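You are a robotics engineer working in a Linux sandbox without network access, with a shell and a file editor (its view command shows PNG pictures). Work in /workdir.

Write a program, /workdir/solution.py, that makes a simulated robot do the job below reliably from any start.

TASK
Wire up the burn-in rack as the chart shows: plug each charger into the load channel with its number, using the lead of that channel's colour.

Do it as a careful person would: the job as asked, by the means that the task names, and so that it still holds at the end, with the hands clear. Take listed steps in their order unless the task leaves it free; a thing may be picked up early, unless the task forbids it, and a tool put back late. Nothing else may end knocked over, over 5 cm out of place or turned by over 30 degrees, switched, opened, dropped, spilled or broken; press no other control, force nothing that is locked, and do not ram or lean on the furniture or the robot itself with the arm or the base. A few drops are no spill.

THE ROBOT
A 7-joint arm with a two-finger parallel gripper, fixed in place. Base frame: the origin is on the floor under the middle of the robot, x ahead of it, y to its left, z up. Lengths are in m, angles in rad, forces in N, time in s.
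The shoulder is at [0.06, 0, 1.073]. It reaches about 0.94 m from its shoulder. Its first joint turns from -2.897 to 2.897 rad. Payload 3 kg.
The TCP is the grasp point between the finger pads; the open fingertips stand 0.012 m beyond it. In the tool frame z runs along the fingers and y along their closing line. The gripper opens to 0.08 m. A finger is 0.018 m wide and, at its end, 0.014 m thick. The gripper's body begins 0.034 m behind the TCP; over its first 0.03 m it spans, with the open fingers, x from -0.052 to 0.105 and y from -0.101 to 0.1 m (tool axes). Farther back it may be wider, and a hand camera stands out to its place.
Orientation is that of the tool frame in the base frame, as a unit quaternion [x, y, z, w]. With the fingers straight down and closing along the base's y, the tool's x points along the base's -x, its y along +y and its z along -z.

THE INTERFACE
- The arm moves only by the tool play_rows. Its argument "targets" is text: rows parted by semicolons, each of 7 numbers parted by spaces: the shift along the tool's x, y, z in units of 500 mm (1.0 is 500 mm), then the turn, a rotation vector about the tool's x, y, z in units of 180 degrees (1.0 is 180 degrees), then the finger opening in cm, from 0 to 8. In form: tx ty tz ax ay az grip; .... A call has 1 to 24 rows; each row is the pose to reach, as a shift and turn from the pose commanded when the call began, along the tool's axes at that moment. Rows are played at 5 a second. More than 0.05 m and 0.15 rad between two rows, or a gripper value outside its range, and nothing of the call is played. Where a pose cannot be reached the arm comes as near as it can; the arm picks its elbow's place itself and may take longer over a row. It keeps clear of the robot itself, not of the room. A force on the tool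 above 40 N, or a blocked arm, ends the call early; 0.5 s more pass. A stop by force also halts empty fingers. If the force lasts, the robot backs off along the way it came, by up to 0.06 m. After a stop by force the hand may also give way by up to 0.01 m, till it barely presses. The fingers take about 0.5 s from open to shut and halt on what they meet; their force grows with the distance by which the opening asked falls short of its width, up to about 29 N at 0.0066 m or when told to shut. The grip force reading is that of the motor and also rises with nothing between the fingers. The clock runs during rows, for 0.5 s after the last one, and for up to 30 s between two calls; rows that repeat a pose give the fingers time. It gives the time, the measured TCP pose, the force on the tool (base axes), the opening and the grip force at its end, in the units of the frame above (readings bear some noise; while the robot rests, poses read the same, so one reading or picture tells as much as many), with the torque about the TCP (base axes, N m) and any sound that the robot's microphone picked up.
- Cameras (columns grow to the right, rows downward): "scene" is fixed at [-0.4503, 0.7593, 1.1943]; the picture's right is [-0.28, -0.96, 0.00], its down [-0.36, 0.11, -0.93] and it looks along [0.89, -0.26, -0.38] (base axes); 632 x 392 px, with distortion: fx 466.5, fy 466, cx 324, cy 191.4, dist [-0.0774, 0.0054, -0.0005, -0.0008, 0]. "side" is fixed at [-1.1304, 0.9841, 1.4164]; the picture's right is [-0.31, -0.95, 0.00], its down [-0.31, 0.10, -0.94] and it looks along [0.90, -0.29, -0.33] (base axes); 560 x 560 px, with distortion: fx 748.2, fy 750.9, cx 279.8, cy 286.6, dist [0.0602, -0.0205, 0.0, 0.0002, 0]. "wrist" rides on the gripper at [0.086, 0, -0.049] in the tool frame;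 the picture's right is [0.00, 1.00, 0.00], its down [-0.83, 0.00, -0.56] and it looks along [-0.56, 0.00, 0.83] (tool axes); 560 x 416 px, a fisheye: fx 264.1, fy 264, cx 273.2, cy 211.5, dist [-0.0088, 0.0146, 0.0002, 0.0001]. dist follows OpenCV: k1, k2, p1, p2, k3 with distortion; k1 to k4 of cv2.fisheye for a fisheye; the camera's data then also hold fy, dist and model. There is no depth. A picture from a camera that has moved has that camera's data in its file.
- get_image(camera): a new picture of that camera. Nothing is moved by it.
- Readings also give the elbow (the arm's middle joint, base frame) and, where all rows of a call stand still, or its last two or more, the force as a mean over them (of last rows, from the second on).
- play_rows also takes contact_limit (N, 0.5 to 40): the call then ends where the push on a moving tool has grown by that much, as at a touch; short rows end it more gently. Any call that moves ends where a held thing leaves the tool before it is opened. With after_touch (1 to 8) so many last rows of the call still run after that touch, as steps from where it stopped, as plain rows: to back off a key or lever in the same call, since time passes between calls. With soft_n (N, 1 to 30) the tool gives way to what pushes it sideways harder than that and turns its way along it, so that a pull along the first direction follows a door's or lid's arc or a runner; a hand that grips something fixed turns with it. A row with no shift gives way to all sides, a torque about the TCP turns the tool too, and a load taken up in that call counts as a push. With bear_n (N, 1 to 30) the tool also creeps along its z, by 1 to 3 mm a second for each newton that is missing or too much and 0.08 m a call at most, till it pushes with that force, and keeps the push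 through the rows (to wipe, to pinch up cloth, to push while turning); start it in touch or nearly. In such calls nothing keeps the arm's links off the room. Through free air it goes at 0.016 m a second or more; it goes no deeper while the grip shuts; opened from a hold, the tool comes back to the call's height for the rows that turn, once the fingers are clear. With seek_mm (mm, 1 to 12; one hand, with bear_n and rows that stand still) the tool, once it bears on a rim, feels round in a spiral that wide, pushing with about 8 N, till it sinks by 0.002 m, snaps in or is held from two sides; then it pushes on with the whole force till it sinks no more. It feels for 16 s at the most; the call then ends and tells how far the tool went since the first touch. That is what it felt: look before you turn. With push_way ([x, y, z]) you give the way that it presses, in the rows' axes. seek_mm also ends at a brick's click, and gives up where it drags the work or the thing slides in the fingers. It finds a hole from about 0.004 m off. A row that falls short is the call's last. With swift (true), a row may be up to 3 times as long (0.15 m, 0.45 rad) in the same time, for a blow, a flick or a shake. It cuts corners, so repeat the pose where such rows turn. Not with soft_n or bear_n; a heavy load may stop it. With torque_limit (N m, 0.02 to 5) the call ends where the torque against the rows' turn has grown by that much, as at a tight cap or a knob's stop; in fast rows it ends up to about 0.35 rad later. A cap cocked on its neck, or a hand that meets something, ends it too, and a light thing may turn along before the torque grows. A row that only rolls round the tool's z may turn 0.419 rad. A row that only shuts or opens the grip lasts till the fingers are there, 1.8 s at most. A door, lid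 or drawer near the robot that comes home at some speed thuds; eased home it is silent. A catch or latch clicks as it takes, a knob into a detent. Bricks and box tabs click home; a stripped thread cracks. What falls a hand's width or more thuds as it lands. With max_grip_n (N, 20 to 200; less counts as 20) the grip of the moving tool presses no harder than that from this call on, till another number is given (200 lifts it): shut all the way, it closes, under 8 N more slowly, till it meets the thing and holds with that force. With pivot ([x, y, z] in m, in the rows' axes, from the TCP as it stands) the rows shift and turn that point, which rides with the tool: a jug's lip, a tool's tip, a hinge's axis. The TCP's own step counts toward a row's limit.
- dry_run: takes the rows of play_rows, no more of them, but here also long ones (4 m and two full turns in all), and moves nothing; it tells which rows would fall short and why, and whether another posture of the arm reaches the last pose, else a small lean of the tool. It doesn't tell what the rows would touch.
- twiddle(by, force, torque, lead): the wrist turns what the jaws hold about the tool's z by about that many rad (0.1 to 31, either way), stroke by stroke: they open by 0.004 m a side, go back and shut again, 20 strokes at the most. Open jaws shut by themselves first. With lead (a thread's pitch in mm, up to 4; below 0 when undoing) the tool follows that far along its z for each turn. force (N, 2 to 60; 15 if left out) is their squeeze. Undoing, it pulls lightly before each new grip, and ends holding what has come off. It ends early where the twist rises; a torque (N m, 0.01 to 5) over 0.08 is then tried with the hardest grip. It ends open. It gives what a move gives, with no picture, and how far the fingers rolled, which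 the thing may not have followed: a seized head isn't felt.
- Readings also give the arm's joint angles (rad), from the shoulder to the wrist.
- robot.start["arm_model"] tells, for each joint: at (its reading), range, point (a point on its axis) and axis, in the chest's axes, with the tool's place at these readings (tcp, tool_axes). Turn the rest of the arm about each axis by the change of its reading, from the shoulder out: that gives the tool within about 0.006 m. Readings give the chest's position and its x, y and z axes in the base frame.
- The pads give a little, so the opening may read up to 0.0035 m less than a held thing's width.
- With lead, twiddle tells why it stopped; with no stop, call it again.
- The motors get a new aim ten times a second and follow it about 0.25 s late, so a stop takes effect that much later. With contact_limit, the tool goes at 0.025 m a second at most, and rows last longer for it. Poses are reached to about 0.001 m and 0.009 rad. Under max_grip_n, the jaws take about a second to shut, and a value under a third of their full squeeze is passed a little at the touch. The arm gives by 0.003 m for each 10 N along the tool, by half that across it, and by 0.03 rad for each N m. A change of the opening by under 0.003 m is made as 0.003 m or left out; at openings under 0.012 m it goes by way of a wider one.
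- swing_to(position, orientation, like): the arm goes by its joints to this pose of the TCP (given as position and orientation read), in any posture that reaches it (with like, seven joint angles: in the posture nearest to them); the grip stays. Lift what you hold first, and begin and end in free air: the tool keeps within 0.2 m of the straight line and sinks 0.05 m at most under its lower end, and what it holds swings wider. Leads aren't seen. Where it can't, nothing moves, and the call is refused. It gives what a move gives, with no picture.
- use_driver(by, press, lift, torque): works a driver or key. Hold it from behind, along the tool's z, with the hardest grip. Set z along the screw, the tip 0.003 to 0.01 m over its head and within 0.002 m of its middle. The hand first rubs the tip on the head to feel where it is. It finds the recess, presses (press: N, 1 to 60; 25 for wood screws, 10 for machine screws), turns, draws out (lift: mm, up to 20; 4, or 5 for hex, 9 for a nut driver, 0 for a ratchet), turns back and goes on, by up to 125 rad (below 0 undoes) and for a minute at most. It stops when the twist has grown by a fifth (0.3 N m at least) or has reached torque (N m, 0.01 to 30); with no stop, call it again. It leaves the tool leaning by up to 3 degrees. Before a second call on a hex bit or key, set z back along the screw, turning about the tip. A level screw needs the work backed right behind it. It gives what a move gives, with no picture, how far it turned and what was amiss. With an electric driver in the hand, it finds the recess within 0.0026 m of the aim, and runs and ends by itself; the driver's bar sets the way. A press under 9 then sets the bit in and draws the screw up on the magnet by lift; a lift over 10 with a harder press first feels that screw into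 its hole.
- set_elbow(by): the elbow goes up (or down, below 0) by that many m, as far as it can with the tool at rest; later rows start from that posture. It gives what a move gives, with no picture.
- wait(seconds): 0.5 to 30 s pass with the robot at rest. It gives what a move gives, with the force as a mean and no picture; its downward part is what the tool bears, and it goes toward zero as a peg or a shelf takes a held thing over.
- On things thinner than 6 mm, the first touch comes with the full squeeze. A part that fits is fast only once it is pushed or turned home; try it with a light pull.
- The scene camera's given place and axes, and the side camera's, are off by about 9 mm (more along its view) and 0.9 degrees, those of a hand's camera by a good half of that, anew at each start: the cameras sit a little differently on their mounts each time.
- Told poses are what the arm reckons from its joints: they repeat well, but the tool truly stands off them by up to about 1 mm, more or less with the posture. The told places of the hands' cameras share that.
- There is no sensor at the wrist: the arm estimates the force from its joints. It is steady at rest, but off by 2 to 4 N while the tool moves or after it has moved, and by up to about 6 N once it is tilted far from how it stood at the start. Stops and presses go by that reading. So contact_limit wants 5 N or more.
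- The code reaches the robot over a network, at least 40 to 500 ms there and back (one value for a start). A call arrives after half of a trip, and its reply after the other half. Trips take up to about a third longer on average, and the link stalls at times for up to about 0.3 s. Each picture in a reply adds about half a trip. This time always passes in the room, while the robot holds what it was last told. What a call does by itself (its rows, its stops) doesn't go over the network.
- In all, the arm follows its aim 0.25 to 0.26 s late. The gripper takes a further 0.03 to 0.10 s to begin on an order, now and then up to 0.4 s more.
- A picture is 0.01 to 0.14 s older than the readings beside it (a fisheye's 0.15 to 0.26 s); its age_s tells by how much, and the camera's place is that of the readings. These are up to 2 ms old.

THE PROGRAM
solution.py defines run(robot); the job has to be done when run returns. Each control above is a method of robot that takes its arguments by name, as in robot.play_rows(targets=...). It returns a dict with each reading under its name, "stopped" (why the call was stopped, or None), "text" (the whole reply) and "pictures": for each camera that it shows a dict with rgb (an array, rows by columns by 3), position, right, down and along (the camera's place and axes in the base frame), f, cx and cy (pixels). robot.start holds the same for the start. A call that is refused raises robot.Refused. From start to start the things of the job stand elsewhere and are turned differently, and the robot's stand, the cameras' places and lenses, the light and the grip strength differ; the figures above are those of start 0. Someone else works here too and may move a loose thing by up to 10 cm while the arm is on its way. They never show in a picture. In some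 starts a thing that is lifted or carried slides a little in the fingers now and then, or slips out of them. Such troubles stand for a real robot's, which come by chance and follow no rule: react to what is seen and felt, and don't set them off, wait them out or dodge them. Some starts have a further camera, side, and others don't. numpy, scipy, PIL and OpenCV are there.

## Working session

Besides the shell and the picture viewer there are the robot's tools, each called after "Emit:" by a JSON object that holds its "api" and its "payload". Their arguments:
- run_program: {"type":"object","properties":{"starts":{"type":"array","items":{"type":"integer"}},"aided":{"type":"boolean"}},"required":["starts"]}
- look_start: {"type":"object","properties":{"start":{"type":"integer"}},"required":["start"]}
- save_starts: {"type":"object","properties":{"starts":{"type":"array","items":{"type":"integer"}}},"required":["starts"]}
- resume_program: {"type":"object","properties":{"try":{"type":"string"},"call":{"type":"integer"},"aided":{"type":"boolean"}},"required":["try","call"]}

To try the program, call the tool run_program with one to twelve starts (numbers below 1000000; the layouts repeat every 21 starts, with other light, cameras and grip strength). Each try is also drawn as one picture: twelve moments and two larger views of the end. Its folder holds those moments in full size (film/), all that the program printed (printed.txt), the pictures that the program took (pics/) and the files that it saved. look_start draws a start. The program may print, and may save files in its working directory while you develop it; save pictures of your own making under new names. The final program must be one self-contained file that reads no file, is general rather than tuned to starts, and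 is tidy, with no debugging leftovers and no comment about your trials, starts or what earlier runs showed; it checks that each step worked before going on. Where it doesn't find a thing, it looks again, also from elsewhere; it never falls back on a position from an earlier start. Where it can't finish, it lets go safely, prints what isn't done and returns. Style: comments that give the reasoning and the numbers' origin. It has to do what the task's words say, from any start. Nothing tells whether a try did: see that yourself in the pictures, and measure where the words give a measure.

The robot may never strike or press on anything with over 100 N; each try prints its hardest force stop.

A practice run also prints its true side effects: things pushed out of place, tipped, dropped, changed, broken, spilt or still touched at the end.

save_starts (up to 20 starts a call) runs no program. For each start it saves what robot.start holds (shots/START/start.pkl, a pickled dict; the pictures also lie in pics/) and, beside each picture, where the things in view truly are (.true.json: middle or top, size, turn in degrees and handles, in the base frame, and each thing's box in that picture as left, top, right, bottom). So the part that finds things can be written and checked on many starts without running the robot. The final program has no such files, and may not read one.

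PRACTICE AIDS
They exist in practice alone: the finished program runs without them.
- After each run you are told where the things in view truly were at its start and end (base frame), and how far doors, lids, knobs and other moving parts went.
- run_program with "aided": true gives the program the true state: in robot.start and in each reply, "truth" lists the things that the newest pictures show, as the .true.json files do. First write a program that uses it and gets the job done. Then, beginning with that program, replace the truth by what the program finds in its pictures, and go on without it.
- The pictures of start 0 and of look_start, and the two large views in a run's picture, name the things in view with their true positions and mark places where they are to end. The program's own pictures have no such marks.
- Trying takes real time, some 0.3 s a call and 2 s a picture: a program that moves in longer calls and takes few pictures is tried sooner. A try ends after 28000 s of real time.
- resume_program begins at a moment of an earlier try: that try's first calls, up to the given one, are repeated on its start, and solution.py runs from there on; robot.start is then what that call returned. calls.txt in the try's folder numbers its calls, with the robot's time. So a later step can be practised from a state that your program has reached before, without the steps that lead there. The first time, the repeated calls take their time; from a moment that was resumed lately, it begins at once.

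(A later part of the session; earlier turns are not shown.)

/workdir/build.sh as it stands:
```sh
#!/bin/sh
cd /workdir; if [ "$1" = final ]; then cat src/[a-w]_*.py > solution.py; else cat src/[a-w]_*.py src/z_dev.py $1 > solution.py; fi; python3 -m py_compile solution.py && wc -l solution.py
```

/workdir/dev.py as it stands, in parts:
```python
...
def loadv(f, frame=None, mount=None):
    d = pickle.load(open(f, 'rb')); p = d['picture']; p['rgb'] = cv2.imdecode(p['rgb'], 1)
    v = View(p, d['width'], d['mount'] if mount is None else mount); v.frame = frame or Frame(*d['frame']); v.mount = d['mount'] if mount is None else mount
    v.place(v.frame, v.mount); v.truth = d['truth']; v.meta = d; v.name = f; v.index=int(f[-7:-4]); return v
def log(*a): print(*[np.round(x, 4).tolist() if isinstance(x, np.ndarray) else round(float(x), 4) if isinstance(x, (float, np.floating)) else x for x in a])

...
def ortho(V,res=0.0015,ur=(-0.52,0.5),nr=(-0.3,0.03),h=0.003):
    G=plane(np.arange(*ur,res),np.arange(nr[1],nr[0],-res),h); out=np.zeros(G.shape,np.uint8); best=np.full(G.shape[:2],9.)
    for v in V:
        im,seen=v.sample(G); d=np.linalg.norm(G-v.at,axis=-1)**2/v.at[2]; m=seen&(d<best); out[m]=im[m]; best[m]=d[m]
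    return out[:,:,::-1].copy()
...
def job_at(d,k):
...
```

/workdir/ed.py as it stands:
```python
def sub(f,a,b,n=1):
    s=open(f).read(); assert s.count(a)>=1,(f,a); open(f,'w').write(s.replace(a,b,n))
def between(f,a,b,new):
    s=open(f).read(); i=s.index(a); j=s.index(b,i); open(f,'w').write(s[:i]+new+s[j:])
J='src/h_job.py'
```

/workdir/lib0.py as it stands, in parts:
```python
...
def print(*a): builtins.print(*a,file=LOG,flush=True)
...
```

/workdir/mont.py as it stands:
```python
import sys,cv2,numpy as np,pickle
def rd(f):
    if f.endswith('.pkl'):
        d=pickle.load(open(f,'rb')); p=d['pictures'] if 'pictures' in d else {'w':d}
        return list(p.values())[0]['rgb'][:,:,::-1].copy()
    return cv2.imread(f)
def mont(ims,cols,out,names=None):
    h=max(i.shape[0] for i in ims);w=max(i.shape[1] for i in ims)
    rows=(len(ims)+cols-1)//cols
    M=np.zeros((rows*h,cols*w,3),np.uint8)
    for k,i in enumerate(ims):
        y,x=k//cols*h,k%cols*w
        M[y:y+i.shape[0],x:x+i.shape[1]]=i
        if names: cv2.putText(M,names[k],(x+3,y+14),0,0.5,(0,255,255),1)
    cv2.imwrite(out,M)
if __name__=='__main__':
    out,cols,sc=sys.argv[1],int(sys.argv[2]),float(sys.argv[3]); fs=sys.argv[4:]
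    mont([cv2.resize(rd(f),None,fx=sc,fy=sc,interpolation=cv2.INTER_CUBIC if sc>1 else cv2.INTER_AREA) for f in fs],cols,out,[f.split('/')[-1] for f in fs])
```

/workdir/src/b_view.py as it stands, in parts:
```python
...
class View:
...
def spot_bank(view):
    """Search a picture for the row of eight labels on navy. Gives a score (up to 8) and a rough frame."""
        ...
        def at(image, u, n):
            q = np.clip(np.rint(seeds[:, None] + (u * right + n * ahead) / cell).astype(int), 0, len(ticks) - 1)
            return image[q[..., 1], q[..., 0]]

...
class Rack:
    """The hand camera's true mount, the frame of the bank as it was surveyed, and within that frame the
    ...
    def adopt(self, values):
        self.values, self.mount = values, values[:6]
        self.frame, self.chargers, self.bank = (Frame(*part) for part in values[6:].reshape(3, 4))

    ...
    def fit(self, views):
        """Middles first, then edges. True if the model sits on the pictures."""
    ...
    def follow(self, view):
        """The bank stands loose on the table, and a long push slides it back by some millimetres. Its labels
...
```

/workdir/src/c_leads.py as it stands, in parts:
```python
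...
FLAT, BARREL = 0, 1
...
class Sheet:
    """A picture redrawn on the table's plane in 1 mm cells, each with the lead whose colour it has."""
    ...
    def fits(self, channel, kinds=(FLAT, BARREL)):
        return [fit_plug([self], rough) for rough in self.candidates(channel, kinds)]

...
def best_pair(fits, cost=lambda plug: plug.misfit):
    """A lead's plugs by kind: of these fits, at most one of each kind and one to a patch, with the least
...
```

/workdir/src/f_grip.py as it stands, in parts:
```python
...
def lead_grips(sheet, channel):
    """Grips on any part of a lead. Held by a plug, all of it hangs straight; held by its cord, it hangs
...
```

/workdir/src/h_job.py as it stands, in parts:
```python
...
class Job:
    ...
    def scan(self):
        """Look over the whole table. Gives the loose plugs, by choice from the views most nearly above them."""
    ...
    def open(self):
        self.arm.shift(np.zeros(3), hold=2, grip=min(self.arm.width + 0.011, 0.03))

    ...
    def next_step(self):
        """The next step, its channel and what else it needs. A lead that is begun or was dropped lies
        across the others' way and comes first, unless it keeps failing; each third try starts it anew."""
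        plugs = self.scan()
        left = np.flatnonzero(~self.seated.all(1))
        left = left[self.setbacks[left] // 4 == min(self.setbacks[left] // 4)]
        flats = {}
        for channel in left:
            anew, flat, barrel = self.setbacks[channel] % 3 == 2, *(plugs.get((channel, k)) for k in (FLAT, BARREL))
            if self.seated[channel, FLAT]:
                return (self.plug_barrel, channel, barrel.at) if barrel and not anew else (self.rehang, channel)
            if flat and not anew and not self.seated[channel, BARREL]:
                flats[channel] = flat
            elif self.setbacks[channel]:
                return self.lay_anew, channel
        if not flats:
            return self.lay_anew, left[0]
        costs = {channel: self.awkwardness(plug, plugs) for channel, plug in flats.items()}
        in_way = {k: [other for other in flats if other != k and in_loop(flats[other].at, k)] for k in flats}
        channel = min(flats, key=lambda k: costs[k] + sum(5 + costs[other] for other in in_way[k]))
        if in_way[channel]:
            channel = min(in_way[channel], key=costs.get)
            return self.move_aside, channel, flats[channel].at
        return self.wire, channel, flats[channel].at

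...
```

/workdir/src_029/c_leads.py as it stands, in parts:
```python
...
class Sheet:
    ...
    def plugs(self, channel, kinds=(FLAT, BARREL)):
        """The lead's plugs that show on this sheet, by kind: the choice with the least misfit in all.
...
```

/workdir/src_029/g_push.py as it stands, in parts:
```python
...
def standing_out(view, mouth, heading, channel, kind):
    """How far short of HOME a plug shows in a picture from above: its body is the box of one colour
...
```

```bash
cd /workdir; python3 - <<'E'
exec(open('dev.py').read())
ims=[]
for d,ch in (('runs/029_start54',6),('runs/029_start60',1)):
    job=job_at(d,0); P=job.scan()
    for s in job.sheets: print(d,s.eye.round(2),[(p.kind,p.at.round(3).tolist()[:2],round(float(p.heading),2),round(float(p.misfit),2)) for p in s.fits(ch)])
    ims.append(ortho(job.V,0.0009,(-0.5,0.5),(-0.28,0.13)))
    print([l.strip()[:90] for l in open(d+'/log.txt') if l.startswith(' > wire') or l.startswith(' > move')][:12])
mont(ims,1,'v/a.png')
E
```

```text
runs/029_start54 [ 0.33 -0.21  0.22] [(0, [0.38, 0.076], -0.37, 0.23), (1, [0.377, 0.072], -0.3, 0.08), (1, [0.376, 0.067], 2.97, 0.27)]
runs/029_start54 [ 0.11 -0.21  0.23] []
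runs/029_start54 [-0.11 -0.21  0.22] []
runs/029_start54 [-0.33 -0.21  0.22] []
['> wire 7 [0.1346, -0.1269, 0.0045]', '> move_aside 5 [-0.022, -0.0488, 0.0045]', '> wire 3 [-0.2041, -0.0793, 0.0045]', '> wire 0 [-0.1214, -0.0571, 0.0045]', '> wire 1 [-0.3155, -0.0893, 0.0045]', '> wire 1 [-0.3181, -0.0876, 0.0045]', '> wire 6 [0.3794, 0.0761, 0.0045]', '> wire 2 [0.0489, -0.0434, 0.0045]', '> wire 5 [-0.0188, -0.1197, 0.0045]', '> wire 4 [0.254, -0.1103, 0.0045]']
runs/029_start60 [ 0.33 -0.2   0.22] []
runs/029_start60 [ 0.11 -0.2   0.22] []
runs/029_start60 [-0.11 -0.2   0.22] []
runs/029_start60 [-0.33 -0.2   0.22] [(0, [-0.337, 0.069], -0.19, 0.19), (0, [-0.337, 0.062], 3.1, 0.28), (1, [-0.337, 0.067], -0.23, 0.04), (1, [-0.338, 0.061], 2.94, 0.26)]
['> move_aside 4 [0.2088, -0.1037, 0.0045]', '> wire 7 [0.1045, -0.1167, 0.0045]', '> wire 6 [0.3109, -0.0632, 0.0045]', '> move_aside 5 [-0.0774, -0.0462, 0.0045]', '> wire 2 [0.0217, -0.0415, 0.0045]', '> wire 4 [0.207, -0.1573, 0.0045]', '> wire 5 [-0.0724, -0.114, 0.0045]', '> wire 5 [-0.0727, -0.1145, 0.0045]', '> wire 0 [-0.1337, -0.1241, 0.0045]', '> wire 3 [-0.2207, -0.13, 0.0045]', '> wire 1 [-0.3758, 0.0769, 0.0045]', '> wire 5 [0.2279, -0.137, 0.0045]']
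```

View /workdir/v/a.png

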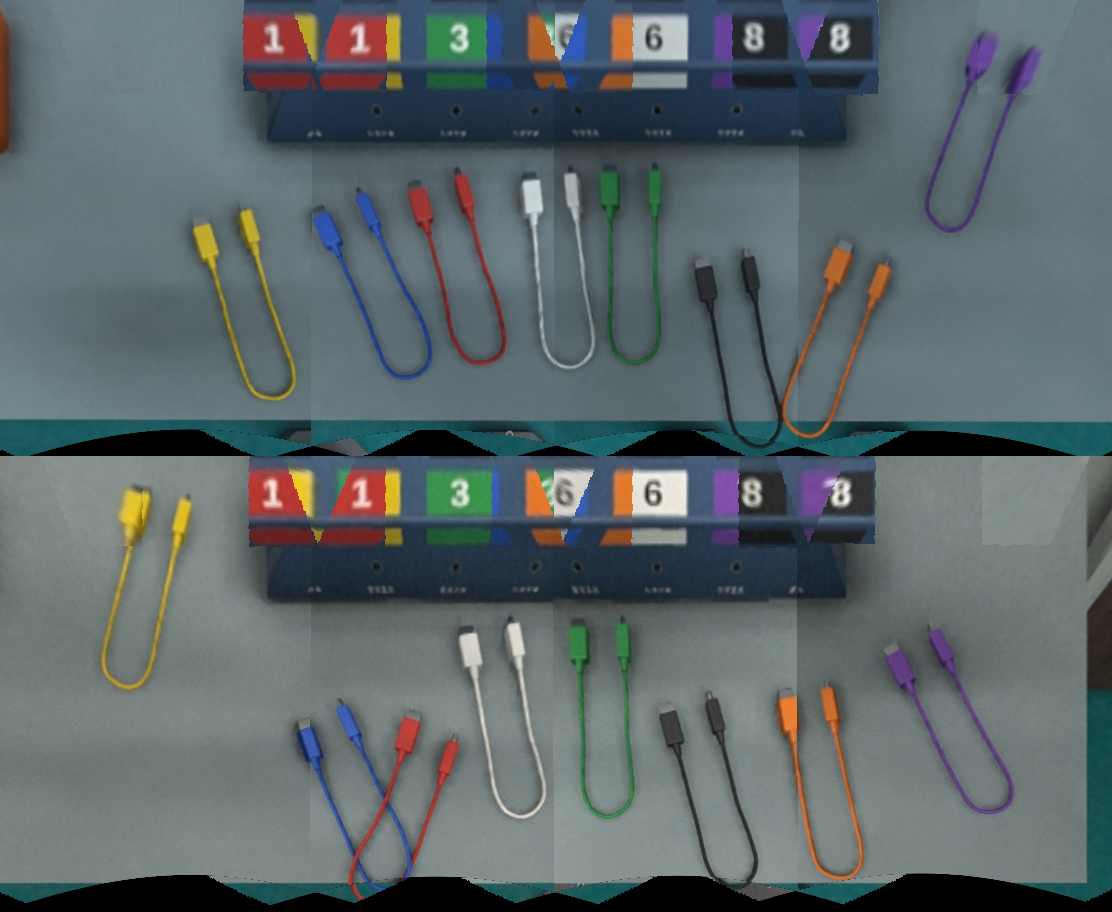

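```bash
cd /workdir; python3 - <<'E'
exec(open('/workdir/ed.py').read())
sub(J,'''        if not flats:
            return self.lay_anew, left[0]
''','''        if not flats:  # the fingers may have hidden the flat plug: look again near the lead's other end
            barrel = plugs.get((left[0], BARREL))
            return (self.wire, left[0], barrel.at) if barrel else (self.lay_anew, left[0])
''')
E
./build.sh; python3 - <<'E'
exec(open('/workdir/dev.py').read())
v=loadv('runs/029_start60/w078.pkl'); mm=v.meta
r=Rack(v.frame); r.adopt(np.array([*mm['mount'],*mm['frame'],*mm['chargers'][:4],0,0.004,0,np.pi/2]))
v.rgb=np.full_like(v.rgb,100); r.follow(v); print(r.values[14:]); print(Rack(v.frame).fit([v]))
s=Sheet(v,np.zeros(3),0.15); print(best_pair(s.fits(3)), list(lead_grips(s,3)), spot_bank(v), standing_out(v,np.zeros(3),0,1,1))
E
```

```text
1582 solution.py
[0.         0.004      0.         1.57079633]
False
{} [] (0.0, None) inf
numpy/_core/fromnumeric.py:3860: RuntimeWarning: Mean of empty slice.
  return _methods._mean(a, axis=axis, dtype=dtype,
numpy/_core/_methods.py:144: RuntimeWarning: invalid value encountered in scalar divide
  ret = ret.dtype.type(ret / rcount)
```

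Emit:
{"api": "run_program", "payload": {"starts": [63,64,65,66,67,68,69,70,71,72,76,81]}}

```text
start 63: the program ran to its end; ended at 888 s after 456 calls; force stops 0; side effects: none; picture: runs/030_start63/film.png
truly, at the start (base frame, m): red lead middle [0.182, 0.518, 0.742]; red flat plug middle [0.25, 0.582, 0.745], turned -59.0 degrees; red barrel plug middle [0.271, 0.548, 0.745], turned -59.0 degrees; yellow lead middle [0.147, 0.742, 0.742]; yellow flat plug middle [0.154, 0.835, 0.745], turned -17.0 degrees; yellow barrel plug middle [0.192, 0.824, 0.745], turned -17.0 degrees; green lead middle [0.352, 0.425, 0.742]; green flat plug middle [0.401, 0.505, 0.745], turned -44.0 degrees; green barrel plug middle [0.43, 0.477, 0.745], turned -44.0 degrees; blue lead middle [0.124, 0.698, 0.744]; blue flat plug middle [0.214, 0.735, 0.745], turned -77.0 degrees; blue barrel plug middle [0.207, 0.71, 0.745], turned -62.0 degrees; orange lead middle [0.516, 0.226, 0.742]; orange flat plug middle [0.511, 0.32, 0.745], turned -10.0 degrees; orange barrel plug middle [0.551, 0.313, 0.745], turned -10.0 degrees; white lead middle [0.297, 0.492, 0.742]
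truly, at the end (base frame, m): red lead middle [0.252, 0.702, 0.79]; red flat plug middle [0.33, 0.773, 0.852], turned -45.0 degrees; red barrel plug middle [0.26, 0.695, 0.772], turned -45.0 degrees; yellow lead middle [0.297, 0.655, 0.788]; yellow flat plug middle [0.374, 0.729, 0.852], turned -45.0 degrees; yellow barrel plug middle [0.304, 0.651, 0.772], turned -45.0 degrees; green lead middle [0.343, 0.614, 0.792]; green flat plug middle [0.418, 0.686, 0.852], turned -45.0 degrees; green barrel plug middle [0.348, 0.606, 0.773], turned -43.0 degrees; blue lead middle [0.375, 0.591, 0.792]; blue flat plug middle [0.462, 0.642, 0.852], turned -45.0 degrees; blue barrel plug middle [0.392, 0.563, 0.771], turned -45.0 degrees; orange lead middle [0.429, 0.525, 0.789]; orange flat plug middle [0.506, 0.598, 0.852], turned -45.0 degrees; orange barrel plug middle [0.436, 0.519, 0.772], turned -45.0 degrees; white lead middle [0.474, 0.484, 0.792]
sim 888 real 1335 cpu 73 move_aside drag swing

start 64: the program ran to its end; ended at 1050 s after 515 calls; force stops 0; side effects: none; picture: runs/030_start64/film.png
truly, at the start (base frame, m): red lead middle [0.575, 0.299, 0.742]; red flat plug middle [0.664, 0.33, 0.745], turned -83.0 degrees; red barrel plug middle [0.669, 0.29, 0.745], turned -83.0 degrees; yellow lead middle [0.655, 0.534, 0.742]; yellow flat plug middle [0.748, 0.548, 0.745], turned -94.0 degrees; yellow barrel plug middle [0.745, 0.508, 0.745], turned -94.0 degrees; green lead middle [0.569, 0.115, 0.744]; green flat plug middle [0.652, 0.155, 0.745], turned -76.0 degrees; green barrel plug middle [0.662, 0.122, 0.746], turned -74.0 degrees; blue lead middle [0.531, 0.438, 0.742]; blue flat plug middle [0.624, 0.445, 0.745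], turned -98.0 degrees; blue barrel plug middle [0.618, 0.406, 0.745], turned -98.0 degrees; orange lead middle [0.59, -0.044, 0.742]; orange flat plug middle [0.677, -0.011, 0.745], turned -81.0 degrees; orange barrel plug middle [0.683, -0.05, 0.745], turned -81.0 degrees; white lead middle [0.592, 0.238, 0.742]
truly, at the end (base frame, m): red lead middle [0.714, 0.423, 0.791]; red flat plug middle [0.819, 0.407, 0.852], turned -90.0 degrees; red barrel plug middle [0.714, 0.418, 0.772], turned -89.0 degrees; yellow lead middle [0.713, 0.362, 0.79]; yellow flat plug middle [0.819, 0.345, 0.852], turned -90.0 degrees; yellow barrel plug middle [0.714, 0.357, 0.772], turned -90.0 degrees; green lead middle [0.713, 0.297, 0.79]; green flat plug middle [0.819, 0.283, 0.852], turned -90.0 degrees; green barrel plug middle [0.714, 0.294, 0.772], turned -89.0 degrees; blue lead middle [0.715, 0.237, 0.791]; blue flat plug middle [0.819, 0.221, 0.852], turned -90.0 degrees; blue barrel plug middle [0.715, 0.232, 0.772], turned -89.0 degrees; orange lead middle [0.714, 0.17, 0.791]; orange flat plug middle [0.819, 0.159, 0.852], turned -90.0 degrees; orange barrel plug middle [0.715, 0.17, 0.772], turned -89.0 degrees; white lead middle [0.717, 0.113, 0.787]
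sim 1050 real 1525 cpu 77 move_aside move_aside swing [#411 shut_on: the fingers shut to 0.0006 m] swing [#430 shut_on: the fingers shut to 0.0000 m] lay_anew swing

start 65: the program ran to its end; ended at 1396 s after 618 calls; force stops 1, the hardest at 40 N; side effects: none; picture: runs/030_start65/film.png
truly, at the start (base frame, m): red lead middle [0.051, 0.589, 0.742]; red flat plug middle [0.106, 0.664, 0.745], turned -49.0 degrees; red barrel plug middle [0.133, 0.634, 0.745], turned -49.0 degrees; yellow lead middle [-0.1, 0.681, 0.742]; yellow flat plug middle [-0.043, 0.756, 0.745], turned -50.0 degrees; yellow barrel plug middle [-0.017, 0.725, 0.745], turned -50.0 degrees; green lead middle [0.143, 0.431, 0.742]; green flat plug middle [0.2, 0.503, 0.745], turned -49.0 degrees; green barrel plug middle [0.227, 0.476, 0.745], turned -53.0 degrees; blue lead middle [-0.032, 0.637, 0.742]; blue flat plug middle [0.025, 0.71, 0.745], turned -50.0 degrees; blue barrel plug middle [0.051, 0.68, 0.745], turned -50.0 degrees; orange lead middle [0.261, 0.294, 0.742]; orange flat plug middle [0.325, 0.363, 0.745], turned -56.0 degrees; orange barrel plug middle [0.348, 0.33, 0.745], turned -56.0 degrees; white lead middle [0.08, 0.474, 0.742]
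truly, at the end (base frame, m): red lead middle [0.089, 0.73, 0.786]; red flat plug middle [0.15, 0.796, 0.852], turned -45.0 degrees; red barrel plug middle [0.084, 0.73, 0.772], turned -42.0 degrees; yellow lead middle [0.111, 0.713, 0.79]; yellow flat plug middle [0.194, 0.753, 0.852], turned -45.0 degrees; yellow barrel plug middle [0.127, 0.686, 0.772], turned -44.0 degrees; green lead middle [0.165, 0.643, 0.784]; green flat plug middle [0.237, 0.709, 0.852], turned -45.0 degrees; green barrel plug middle [0.171, 0.642, 0.772], turned -45.0 degrees; blue lead middle [0.215, 0.599, 0.788]; blue flat plug middle [0.281, 0.665, 0.852], turned -45.0 degrees; blue barrel plug middle [0.215, 0.598, 0.772], turned -44.0 degrees; orange lead middle [0.245, 0.579, 0.789]; orange flat plug middle [0.325, 0.621, 0.852], turned -45.0 degrees; orange barrel plug middle [0.259, 0.554, 0.772], turned -45.0 degrees; white lead middle [0.296, 0.516, 0.787]
sim 1396 real 2098 cpu 78 move_aside swing unplug [#367 plug_barrel: its barrel plug didn't go in] press unplug unplug press press press press press

start 66: the program ran to its end; ended at 1557 s after 723 calls; force stops 0; side effects: none; picture: runs/030_start66/film.png
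truly, at the start (base frame, m): red lead middle [0.46, 0.274, 0.742]; red flat plug middle [0.551, 0.295, 0.745], turned -89.0 degrees; red barrel plug middle [0.552, 0.255, 0.745], turned -89.0 degrees; yellow lead middle [0.612, 0.515, 0.742]; yellow flat plug middle [0.705, 0.524, 0.745], turned -97.0 degrees; yellow barrel plug middle [0.701, 0.484, 0.745], turned -97.0 degrees; green lead middle [0.466, 0.069, 0.743]; green flat plug middle [0.561, 0.095, 0.745], turned -88.0 degrees; green barrel plug middle [0.553, 0.057, 0.746], turned -82.0 degrees; blue lead middle [0.458, 0.388, 0.742]; blue flat plug middle [0.551, 0.394, 0.745], turned -99.0 degrees; blue barrel plug middle [0.545, 0.354, 0.745], turned -99.0 degrees; orange lead middle [0.393, -0.094, 0.742]; orange flat plug middle [0.481, -0.061, 0.745], turned -83.0 degrees; orange barrel plug middle [0.487, -0.101, 0.745], turned -83.0 degrees; white lead middle [0.477, 0.188, 0.742]
truly, at the end (base frame, m): red lead middle [0.624, 0.375, 0.786]; red flat plug middle [0.724, 0.377, 0.852], turned -90.0 degrees; red barrel plug middle [0.625, 0.357, 0.771], turned -90.0 degrees; yellow lead middle [0.623, 0.31, 0.786]; yellow flat plug middle [0.725, 0.315, 0.852], turned -90.0 degrees; yellow barrel plug middle [0.625, 0.295, 0.771], turned -90.0 degrees; green lead middle [0.621, 0.242, 0.784]; green flat plug middle [0.725, 0.253, 0.852], turned -90.0 degrees; green barrel plug middle [0.625, 0.233, 0.772], turned -90.0 degrees; blue lead middle [0.624, 0.188, 0.787]; blue flat plug middle [0.725, 0.191, 0.852], turned -90.0 degrees; blue barrel plug middle [0.625, 0.171, 0.772], turned -90.0 degrees; orange lead middle [0.623, 0.126, 0.787]; orange flat plug middle [0.725, 0.129, 0.852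], turned -90.0 degrees; orange barrel plug middle [0.625, 0.109, 0.772], turned -90.0 degrees; white lead middle [0.622, 0.063, 0.787]
sim 1557 real 1897 cpu 124 move_aside move_aside swing [#231 take: its barrel plug can't be gripped] [#276 look_for: its flat plug isn't in sight] [#338 look_for: its flat plug isn't in sight] [#350 choose: there is no room to grip its lead] drag swing [#474 look_for: its flat plug isn't in sight] lay_anew swing [#525 take: its flat plug can't be gripped] [#537 choose: there is no room to grip its lead] [#553 shut_on: the fingers shut to 0.0000 m] swing [#567 choose: there is no room to grip its lead] [#583 shut_on: the fingers didn't get down] swing [#602 shut_on: the fingers didn't get down] swing [#620 choose: there is no room to grip its lead] [#632 choose: there is no room to grip its lead] lay_anew swing swing press

start 67: the program ran to its end; ended at 921 s after 479 calls; force stops 0; side effects: none; picture: runs/030_start67/film.png
truly, at the start (base frame, m): red lead middle [0.125, 0.553, 0.744]; red flat plug middle [0.203, 0.603, 0.745], turned -69.0 degrees; red barrel plug middle [0.218, 0.566, 0.745], turned -68.0 degrees; yellow lead middle [-0.003, 0.691, 0.742]; yellow flat plug middle [0.068, 0.753, 0.745], turned -62.0 degrees; yellow barrel plug middle [0.087, 0.717, 0.745], turned -62.0 degrees; green lead middle [0.243, 0.403, 0.742]; green flat plug middle [0.295, 0.482, 0.745], turned -46.0 degrees; green barrel plug middle [0.323, 0.453, 0.745], turned -46.0 degrees; blue lead middle [0.087, 0.589, 0.743]; blue flat plug middle [0.14, 0.664, 0.745], turned -47.0 degrees; blue barrel plug middle [0.167, 0.639, 0.746], turned -50.0 degrees; orange lead middle [0.358, 0.258, 0.742]; orange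 flat plug middle [0.436, 0.311, 0.745], turned -68.0 degrees; orange barrel plug middle [0.451, 0.274, 0.745], turned -68.0 degrees; white lead middle [0.187, 0.447, 0.742]
truly, at the end (base frame, m): red lead middle [0.18, 0.691, 0.788]; red flat plug middle [0.256, 0.761, 0.852], turned -45.0 degrees; red barrel plug middle [0.189, 0.683, 0.771], turned -45.0 degrees; yellow lead middle [0.224, 0.646, 0.788]; yellow flat plug middle [0.299, 0.717, 0.852], turned -45.0 degrees; yellow barrel plug middle [0.233, 0.639, 0.772], turned -45.0 degrees; green lead middle [0.267, 0.602, 0.787]; green flat plug middle [0.343, 0.673, 0.852], turned -45.0 degrees; green barrel plug middle [0.277, 0.595, 0.771], turned -45.0 degrees; blue lead middle [0.313, 0.557, 0.787]; blue flat plug middle [0.387, 0.63, 0.852], turned -45.0 degrees; blue barrel plug middle [0.321, 0.552, 0.772], turned -45.0 degrees; orange lead middle [0.356, 0.515, 0.788]; orange flat plug middle [0.431, 0.586, 0.852], turned -45.0 degrees; orange barrel plug middle [0.365, 0.508, 0.772], turned -45.0 degrees; white lead middle [0.402, 0.466, 0.793]
sim 921 real 1398 cpu 67 move_aside swing [#194 plug_barrel: its barrel plug didn't go in] swing swing

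start 68: the program ran to its end; ended at 980 s after 440 calls; force stops 0; side effects: none; picture: runs/030_start68/film.png
truly, at the start (base frame, m): red lead middle [0.133, 0.554, 0.742]; red flat plug middle [0.208, 0.61, 0.745], turned -65.0 degrees; red barrel plug middle [0.225, 0.574, 0.745], turned -64.0 degrees; yellow lead middle [0.03, 0.725, 0.742]; yellow flat plug middle [0.084, 0.802, 0.745], turned -48.0 degrees; yellow barrel plug middle [0.111, 0.772, 0.745], turned -48.0 degrees; green lead middle [0.255, 0.41, 0.744]; green flat plug middle [0.321, 0.478, 0.745], turned -55.0 degrees; green barrel plug middle [0.341, 0.444, 0.745], turned -57.0 degrees; blue lead middle [0.086, 0.544, 0.744]; blue flat plug middle [0.108, 0.634, 0.745], turned -25.0 degrees; blue barrel plug middle [0.145, 0.617, 0.746], turned -26.0 degrees; orange lead middle [0.379, 0.241, 0.742]; orange flat plug middle [0.435, 0.316, 0.745], turned -48.0 degrees; orange barrel plug middle [0.461, 0.285, 0.745], turned -50.0 degrees; white lead middle [0.217, 0.442, 0.742]
truly, at the end (base frame, m): red lead middle [0.19, 0.691, 0.782]; red flat plug middle [0.256, 0.761, 0.852], turned -45.0 degrees; red barrel plug middle [0.19, 0.695, 0.772], turned -157.0 degrees; yellow lead middle [0.228, 0.652, 0.783]; yellow flat plug middle [0.3, 0.717, 0.852], turned -45.0 degrees; yellow barrel plug middle [0.233, 0.651, 0.771], turned -45.0 degrees; green lead middle [0.272, 0.607, 0.783]; green flat plug middle [0.344, 0.673, 0.852], turned -45.0 degrees; green barrel plug middle [0.277, 0.607, 0.772], turned -45.0 degrees; blue lead middle [0.327, 0.563, 0.786]; blue flat plug middle [0.387, 0.63, 0.852], turned -45.0 degrees; blue barrel plug middle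 [0.322, 0.562, 0.772], turned -171.0 degrees; orange lead middle [0.347, 0.548, 0.791]; orange flat plug middle [0.431, 0.586, 0.852], turned -45.0 degrees; orange barrel plug middle [0.364, 0.519, 0.771], turned -47.0 degrees; white lead middle [0.402, 0.476, 0.784]
sim 980 real 1450 cpu 71 move_aside swing swing

start 69: the program ran to its end; ended at 1108 s after 575 calls; force stops 0; side effects: none; picture: runs/030_start69/film.png
truly, at the start (base frame, m): red lead middle [0.078, 0.474, 0.742]; red flat plug middle [0.143, 0.541, 0.745], turned -56.0 degrees; red barrel plug middle [0.165, 0.508, 0.745], turned -56.0 degrees; yellow lead middle [-0.022, 0.67, 0.742]; yellow flat plug middle [0.017, 0.754, 0.745], turned -38.0 degrees; yellow barrel plug middle [0.049, 0.73, 0.745], turned -38.0 degrees; green lead middle [0.291, 0.341, 0.742]; green flat plug middle [0.289, 0.435, 0.745], turned -12.0 degrees; green barrel plug middle [0.329, 0.427, 0.745], turned -11.0 degrees; blue lead middle [0.019, 0.521, 0.742]; blue flat plug middle [0.071, 0.598, 0.745], turned -46.0 degrees; blue barrel plug middle [0.099, 0.57, 0.745], turned -46.0 degrees; orange lead middle [0.351, 0.268, 0.742]; orange flat plug middle [0.431, 0.314, 0.745], turned -72.0 degrees; orange barrel plug middle [0.446, 0.277, 0.745], turned -74.0 degrees; white lead middle [0.201, 0.424, 0.742]
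truly, at the end (base frame, m): red lead middle [0.145, 0.664, 0.786]; red flat plug middle [0.221, 0.726, 0.852], turned -45.0 degrees; red barrel plug middle [0.154, 0.659, 0.772], turned -45.0 degrees; yellow lead middle [0.189, 0.621, 0.787]; yellow flat plug middle [0.264, 0.682, 0.852], turned -45.0 degrees; yellow barrel plug middle [0.198, 0.615, 0.772], turned -45.0 degrees; green lead middle [0.237, 0.571, 0.783]; green flat plug middle [0.308, 0.638, 0.852], turned -45.0 degrees; green barrel plug middle [0.242, 0.572, 0.772], turned -45.0 degrees; blue lead middle [0.276, 0.534, 0.787]; blue flat plug middle [0.352, 0.594, 0.852], turned -45.0 degrees; blue barrel plug middle [0.286, 0.528, 0.772], turned -45.0 degrees; orange lead middle [0.325, 0.486, 0.783]; orange flat plug middle [0.396, 0.55, 0.852], turned -45.0 degrees; orange barrel plug middle [0.33, 0.484, 0.772], turned -45.0 degrees; white lead middle [0.37, 0.439, 0.783]
sim 1108 real 1696 cpu 68 swing move_aside unplug unplug swing drag [#394 plug_barrel: its barrel plug didn't go in] unplug swing press

start 70: the program ran to its end; ended at 806 s after 431 calls; force stops 0; side effects: none; picture: runs/030_start70/film.png
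truly, at the start (base frame, m): red lead middle [0.139, 0.536, 0.743]; red flat plug middle [0.206, 0.599, 0.745], turned -58.0 degrees; red barrel plug middle [0.227, 0.567, 0.745], turned -60.0 degrees; yellow lead middle [0.059, 0.677, 0.742]; yellow flat plug middle [0.108, 0.757, 0.745], turned -44.0 degrees; yellow barrel plug middle [0.137, 0.73, 0.745], turned -44.0 degrees; green lead middle [0.312, 0.454, 0.742]; green flat plug middle [0.352, 0.539, 0.745], turned -37.0 degrees; green barrel plug middle [0.384, 0.514, 0.745], turned -37.0 degrees; blue lead middle [0.118, 0.555, 0.743]; blue flat plug middle [0.134, 0.641, 0.745], turned -29.0 degrees; blue barrel plug middle [0.178, 0.633, 0.745], turned -29.0 degrees; orange lead middle [0.434, 0.279, 0.742]; orange flat plug middle [0.48, 0.36, 0.745], turned -42.0 degrees; orange barrel plug middle [0.51, 0.334, 0.745], turned -42.0 degrees; white lead middle [0.244, 0.521, 0.742]
truly, at the end (base frame, m): red lead middle [0.214, 0.735, 0.787]; red flat plug middle [0.291, 0.796, 0.852], turned -45.0 degrees; red barrel plug middle [0.225, 0.726, 0.771], turned -46.0 degrees; yellow lead middle [0.261, 0.685, 0.786]; yellow flat plug middle [0.335, 0.753, 0.852], turned -45.0 degrees; yellow barrel plug middle [0.268, 0.682, 0.772], turned -46.0 degrees; green lead middle [0.315, 0.638, 0.788]; green flat plug middle [0.379, 0.709, 0.852], turned -45.0 degrees; green barrel plug middle [0.311, 0.637, 0.772], turned -81.0 degrees; blue lead middle [0.338, 0.621, 0.791]; blue flat plug middle [0.423, 0.665, 0.852], turned -45.0 degrees; blue barrel plug middle [0.354, 0.592, 0.772], turned -46.0 degrees; orange lead middle [0.391, 0.551, 0.787]; orange flat plug middle [0.467, 0.621, 0.852], turned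 -45.0 degrees; orange barrel plug middle [0.397, 0.548, 0.772], turned -46.0 degrees; white lead middle [0.436, 0.51, 0.791]
sim 806 real 1225 cpu 59 swing drag press

start 71: the program ran to its end; ended at 1119 s after 499 calls; force stops 0; side effects: none; picture: runs/030_start71/film.png
truly, at the start (base frame, m): red lead middle [0.231, 0.369, 0.743]; red flat plug middle [0.225, 0.462, 0.745], turned -9.0 degrees; red barrel plug middle [0.265, 0.455, 0.746], turned -9.0 degrees; yellow lead middle [0.169, 0.658, 0.742]; yellow flat plug middle [0.182, 0.751, 0.745], turned -20.0 degrees; yellow barrel plug middle [0.219, 0.737, 0.745], turned -20.0 degrees; green lead middle [0.343, 0.319, 0.742]; green flat plug middle [0.399, 0.394, 0.745], turned -49.0 degrees; green barrel plug middle [0.425, 0.364, 0.745], turned -49.0 degrees; blue lead middle [0.082, 0.498, 0.742]; blue flat plug middle [0.162, 0.546, 0.745], turned -72.0 degrees; blue barrel plug middle [0.175, 0.508, 0.745], turned -72.0 degrees; orange lead middle [0.435, 0.197, 0.742]; orange flat plug middle [0.495, 0.268, 0.745], turned -53.0 degrees; orange barrel plug middle [0.52, 0.236, 0.745], turned -53.0 degrees; white lead middle [0.271, 0.412, 0.744]
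truly, at the end (base frame, m): red lead middle [0.247, 0.619, 0.79]; red flat plug middle [0.327, 0.69, 0.852], turned -45.0 degrees; red barrel plug middle [0.254, 0.612, 0.772], turned -44.0 degrees; yellow lead middle [0.294, 0.577, 0.793]; yellow flat plug middle [0.37, 0.647, 0.852], turned -45.0 degrees; yellow barrel plug middle [0.298, 0.568, 0.772], turned -43.0 degrees; green lead middle [0.329, 0.55, 0.79]; green flat plug middle [0.414, 0.603, 0.852], turned -45.0 degrees; green barrel plug middle [0.342, 0.525, 0.771], turned -45.0 degrees; blue lead middle [0.378, 0.491, 0.791]; blue flat plug middle [0.458, 0.559, 0.852], turned -45.0 degrees; blue barrel plug middle [0.387, 0.482, 0.772], turned -44.0 degrees; orange lead middle [0.426, 0.445, 0.79]; orange flat plug middle [0.502, 0.515, 0.852], turned -45.0 degrees; orange barrel plug middle [0.431, 0.438, 0.771], turned -44.0 degrees; white lead middle [0.461, 0.418, 0.79]
sim 1118 real 1642 cpu 67 move_aside unplug move_aside swing swing press

start 72: the program ran to its end; ended at 1052 s after 562 calls; force stops 0; side effects: none; picture: runs/030_start72/film.png
truly, at the start (base frame, m): red lead middle [0.434, 0.449, 0.742]; red flat plug middle [0.527, 0.453, 0.745], turned -100.0 degrees; red barrel plug middle [0.521, 0.414, 0.745], turned -100.0 degrees; yellow lead middle [0.464, 0.633, 0.742]; yellow flat plug middle [0.551, 0.666, 0.745], turned -82.0 degrees; yellow barrel plug middle [0.557, 0.626, 0.745], turned -82.0 degrees; green lead middle [0.449, 0.246, 0.742]; green flat plug middle [0.542, 0.26, 0.745], turned -94.0 degrees; green barrel plug middle [0.539, 0.22, 0.745], turned -94.0 degrees; blue lead middle [0.413, 0.554, 0.742]; blue flat plug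 middle [0.507, 0.554, 0.745], turned -103.0 degrees; blue barrel plug middle [0.498, 0.514, 0.745], turned -103.0 degrees; orange lead middle [0.38, 0.069, 0.742]; orange flat plug middle [0.473, 0.081, 0.745], turned -95.0 degrees; orange barrel plug middle [0.47, 0.042, 0.745], turned -95.0 degrees; white lead middle [0.428, 0.38, 0.742]
truly, at the end (base frame, m): red lead middle [0.574, 0.505, 0.784]; red flat plug middle [0.669, 0.507, 0.852], turned -90.0 degrees; red barrel plug middle [0.576, 0.507, 0.772], turned -97.0 degrees; yellow lead middle [0.574, 0.452, 0.783]; yellow flat plug middle [0.669, 0.445, 0.852], turned -90.0 degrees; yellow barrel plug middle [0.575, 0.445, 0.771], turned -90.0 degrees; green lead middle [0.572, 0.375, 0.783]; green flat plug middle [0.669, 0.383, 0.852], turned -90.0 degrees; green barrel plug middle [0.575, 0.383, 0.772], turned -3.0 degrees; blue lead middle [0.571, 0.323, 0.782]; blue flat plug middle [0.669, 0.321, 0.852], turned -90.0 degrees; blue barrel plug middle [0.575, 0.321, 0.772], turned -117.0 degrees; orange lead middle [0.572, 0.262, 0.784]; orange flat plug middle [0.669, 0.259, 0.852], turned -90.0 degrees; orange barrel plug middle [0.575, 0.259, 0.772], turned -90.0 degrees; white lead middle [0.575, 0.203, 0.788]
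sim 1052 real 1632 cpu 78 [#74 plug_barrel: its barrel plug didn't go in] move_aside unplug unplug swing swing drag press

start 76: the program ran to its end; ended at 1209 s after 532 calls; force stops 0; side effects: none; picture: runs/030_start76/film.png
truly, at the start (base frame, m): red lead middle [0.066, 0.512, 0.742]; red flat plug middle [0.132, 0.578, 0.745], turned -57.0 degrees; red barrel plug middle [0.154, 0.545, 0.745], turned -57.0 degrees; yellow lead middle [-0.039, 0.777, 0.742]; yellow flat plug middle [0.041, 0.826, 0.745], turned -71.0 degrees; yellow barrel plug middle [0.054, 0.788, 0.745], turned -71.0 degrees; green lead middle [0.238, 0.428, 0.742]; green flat plug middle [0.288, 0.507, 0.745], turned -45.0 degrees; green barrel plug middle [0.317, 0.478, 0.745], turned -45.0 degrees; blue lead middle [0.039, 0.602, 0.742]; blue flat plug middle [0.099, 0.673, 0.745], turned -53.0 degrees; blue barrel plug middle [0.123, 0.642, 0.745], turned -53.0 degrees; orange lead middle [0.361, 0.31, 0.742]; orange flat plug middle [0.417, 0.385, 0.745], turned -49.0 degrees; orange barrel plug middle [0.444, 0.355, 0.745], turned -49.0 degrees; white lead middle [0.204, 0.501, 0.742]
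truly, at the end (base frame, m): red lead middle [0.16, 0.729, 0.786]; red flat plug middle [0.221, 0.796, 0.852], turned -45.0 degrees; red barrel plug middle [0.155, 0.73, 0.772], turned -84.0 degrees; yellow lead middle [0.18, 0.714, 0.791]; yellow flat plug middle [0.264, 0.753, 0.852], turned -45.0 degrees; yellow barrel plug middle [0.198, 0.686, 0.772], turned -45.0 degrees; green lead middle [0.236, 0.642, 0.783]; green flat plug middle [0.308, 0.709, 0.852], turned -45.0 degrees; green barrel plug middle [0.242, 0.642, 0.771], turned -44.0 degrees; blue lead middle [0.281, 0.607, 0.786]; blue flat plug middle [0.352, 0.664, 0.852], turned -43.0 degrees; blue barrel plug middle [0.286, 0.598, 0.772], turned 66.0 degrees; orange lead middle [0.328, 0.557, 0.787]; orange flat plug middle [0.396, 0.621, 0.852], turned -45.0 degrees; orange barrel plug middle [0.33, 0.554, 0.772], turned -44.0 degrees; white lead middle [0.358, 0.535, 0.788]
sim 1209 real 1613 cpu 72 move_aside swing swing drag drag [#423 choose: there is no room to grip its lead] [#437 choose: there is no room to grip its lead] lay_anew drag

start 81: the program ran to its end; ended at 855 s after 459 calls; force stops 1, the hardest at 40 N; side effects: none; picture: runs/030_start81/film.png
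truly, at the start (base frame, m): red lead middle [0.378, 0.219, 0.744]; red flat plug middle [0.455, 0.276, 0.745], turned -63.0 degrees; red barrel plug middle [0.467, 0.236, 0.745], turned -63.0 degrees; yellow lead middle [0.357, 0.524, 0.742]; yellow flat plug middle [0.425, 0.589, 0.745], turned -59.0 degrees; yellow barrel plug middle [0.446, 0.555, 0.745], turned -59.0 degrees; green lead middle [0.574, 0.144, 0.742]; green flat plug middle [0.622, 0.224, 0.745], turned -43.0 degrees; green barrel plug middle [0.651, 0.197, 0.745], turned -43.0 degrees; blue lead middle [0.374, 0.243, 0.743]; blue flat plug middle [0.388, 0.333, 0.745], turned -26.0 degrees; blue barrel plug middle [0.427, 0.321, 0.745], turned -20.0 degrees; orange lead middle [0.675, -0.039, 0.742]; orange flat plug middle [0.711, 0.048, 0.745], turned -35.0 degrees; orange barrel plug middle [0.744, 0.025, 0.745], turned -35.0 degrees; white lead middle [0.514, 0.202, 0.742]
truly, at the end (base frame, m): red lead middle [0.464, 0.417, 0.787]; red flat plug middle [0.539, 0.478, 0.852], turned -45.0 degrees; red barrel plug middle [0.473, 0.412, 0.772], turned -45.0 degrees; yellow lead middle [0.509, 0.37, 0.786]; yellow flat plug middle [0.583, 0.434, 0.852], turned -45.0 degrees; yellow barrel plug middle [0.517, 0.368, 0.772], turned -45.0 degrees; green lead middle [0.56, 0.321, 0.783]; green flat plug middle [0.627, 0.39, 0.852], turned -45.0 degrees; green barrel plug middle [0.561, 0.324, 0.773], turned -159.0 degrees; blue lead middle [0.59, 0.29, 0.79]; blue flat plug middle [0.671, 0.346, 0.851], turned -45.0 degrees; blue barrel plug middle [0.605, 0.281, 0.772], turned -45.0 degrees; orange lead middle [0.618, 0.267, 0.797]; orange flat plug middle [0.714, 0.303, 0.852], turned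 -45.0 degrees; orange barrel plug middle [0.649, 0.237, 0.772], turned -46.0 degrees; white lead middle [0.659, 0.215, 0.798]
sim 855 real 1392 cpu 83 move_aside move_aside swing
```

```bash
cd /workdir; python3 fin3.py runs/030_*; for s in 63 64 65 66 67 68 69 70 71 72 76 81; do echo -n "$s: "; grep -E "< gap" runs/030_start$s/log.txt | tail -16 | awk '{printf "%s ", $3*1000} END {print ""}'; done; python3 t33.py 'runs/030_*' | cut -c1-170; python3 -c "
import cv2; im=cv2.imread('/workdir/v/a.png'); print(im.shape)"
```

```text
63: -1 -1.5 -0.5 -1.5 -1.5 -1 -1 -1 -1.5 -2 -1.5 -1 -1 -1 -1.5 -0.5 
64: -1.5 -1.5 -1 -1 -1.5 -1 -1.5 -1 -1.5 -2 -2 -1 -1.5 -1 -1.5 -0.5 
65: -1 -1 -0.5 -1.5 -0.5 -0.5 -0.5 7.5 -1 -2 -1 4 -1 -0.5 -1.5 1 
66: -1 -2 -0.5 -2 -1.5 -1.5 -1 -1 -1 -2 -1.5 -1 -1 -1.5 -1.5 9.5 
67: -1.5 -0.5 -1 -1 -0.5 -0.5 -1 -0.5 -1 -1.5 -1 -0.5 -1 -1 -1.5 -0.5 
68: -1 -2 -0.5 -2 -1 -1.5 -1 -1.5 -0.5 -1.5 -1 -1 -0.5 -1 -1.5 0 
69: -1 -2 -1 -1.5 -1 -1 -1 -1 0 -3 4.5 -1.5 -1 -1 -1.5 -1 
70: -0.5 -1.5 0 -1.5 0 -0.5 0.5 -0.5 -1 -2 -1.5 -1 0 -1 -0.5 -0.5 
71: -2 -1.5 -1 -1.5 -1.5 -1 -1 -1 -1 6.5 -0.5 -1.5 0 -1 -1.5 -0.5 
72: -1 -1.5 -0.5 -1.5 -1 -0.5 -1 -0.5 -1 -2 -1.5 8.5 -1 -1 -1.5 0 
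76: -1 -1 -0.5 -1 -1 -0.5 -0.5 -0.5 -1 -1 -1 -1 -1 -1 -1.5 0 
81: -1.5 -1.5 -1 -1.5 -1.5 -0.5 -1 -0.5 -1.5 -1 -2 -0.5 -1.5 -0.5 -1.5 0 
flat red n 12 ok 12 first 12 went [1.2 1.6 1.7 1.8 1.9 2.  2.1 2.2 2.3 2.5 2.6 2.7] pitch 0.00+-0.02
flat yellow n 12 ok 12 first 10 went [-0.   0.7  1.2  1.3  2.   2.1  2.2  2.3  2.5  2.5  2.5  3.6] pitch 0.01+-0.01
flat green n 12 ok 12 first 12 went [1.2 1.4 1.5 1.6 1.7 1.8 1.8 1.9 2.5 2.7 2.7 3. ] pitch -0.02+-0.02
flat blue n 12 ok 12 first 12 went [1.2 1.3 1.5 1.5 1.8 1.8 1.9 2.1 2.1 2.1 2.2 2.6] pitch 0.01+-0.01
flat orange n 12 ok 12 first 11 went [0.9 1.3 1.8 1.8 1.8 1.8 2.1 2.2 2.2 2.4 2.5 3.6] pitch 0.00+-0.02
flat white n 12 ok 12 first 12 went [1.  1.5 1.5 1.5 1.7 1.7 1.8 1.8 1.9 2.  2.2 3. ] pitch -0.02+-0.02
flat purple n 12 ok 12 first 11 went [0.2 0.4 1.4 1.5 1.6 1.8 1.8 2.1 2.1 2.2 2.5 2.9] pitch -0.01+-0.02
flat black n 12 ok 12 first 12 went [0.6 0.7 0.7 0.8 0.8 1.3 1.3 1.6 2.  2.  2.  3.4] pitch 0.02+-0.03
barrel red n 12 ok 12 first 8 went [-1.4 -0.1 -0.1  0.2  0.3  0.4  1.   1.1  1.2  1.8  2.1  2.4] pitch -0.03+-0.04
barrel yellow n 12 ok 12 first 10 went [-0.7 -0.3  0.1  0.2  0.6  0.8  0.9  0.9  0.9  1.8  1.9  2.4] pitch -0.02+-0.04
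barrel green n 12 ok 12 first 7 went [-0.3  0.1  0.7  0.9  1.   1.1  1.2  1.6  1.9  1.9  2.6  3.2] pitch -0.05+-0.02
barrel blue n 12 ok 12 first 10 went [0.3 0.3 0.6 0.8 0.9 1.  1.2 1.4 1.9 2.3 2.6 3.3] pitch -0.02+-0.04
barrel orange n 12 ok 12 first 10 went [0.2 0.3 0.6 0.7 1.  1.2 1.2 1.3 1.4 1.6 1.8 3.9] pitch 0.00+-0.03
barrel white n 13 ok 12 first 11 went [0.8 1.  1.2 1.3 1.4 1.8 1.9 2.1 2.1 2.3 2.4 2.4] pitch -0.05+-0.03
barrel purple n 12 ok 12 first 9 went [0.2 0.4 0.6 0.9 1.2 1.4 1.5 1.7 2.1 2.1 2.3 2.9] pitch -0.02+-0.01
barrel black n 15 ok 13 first 6 went [-1.5 -0.5 -0.4 -0.4 -0.4 -0.4 -0.3 -0.3  0.   1.5  1.9  2.2  5. ] pitch 0.04+-0.05
(1620, 1280, 3)
```

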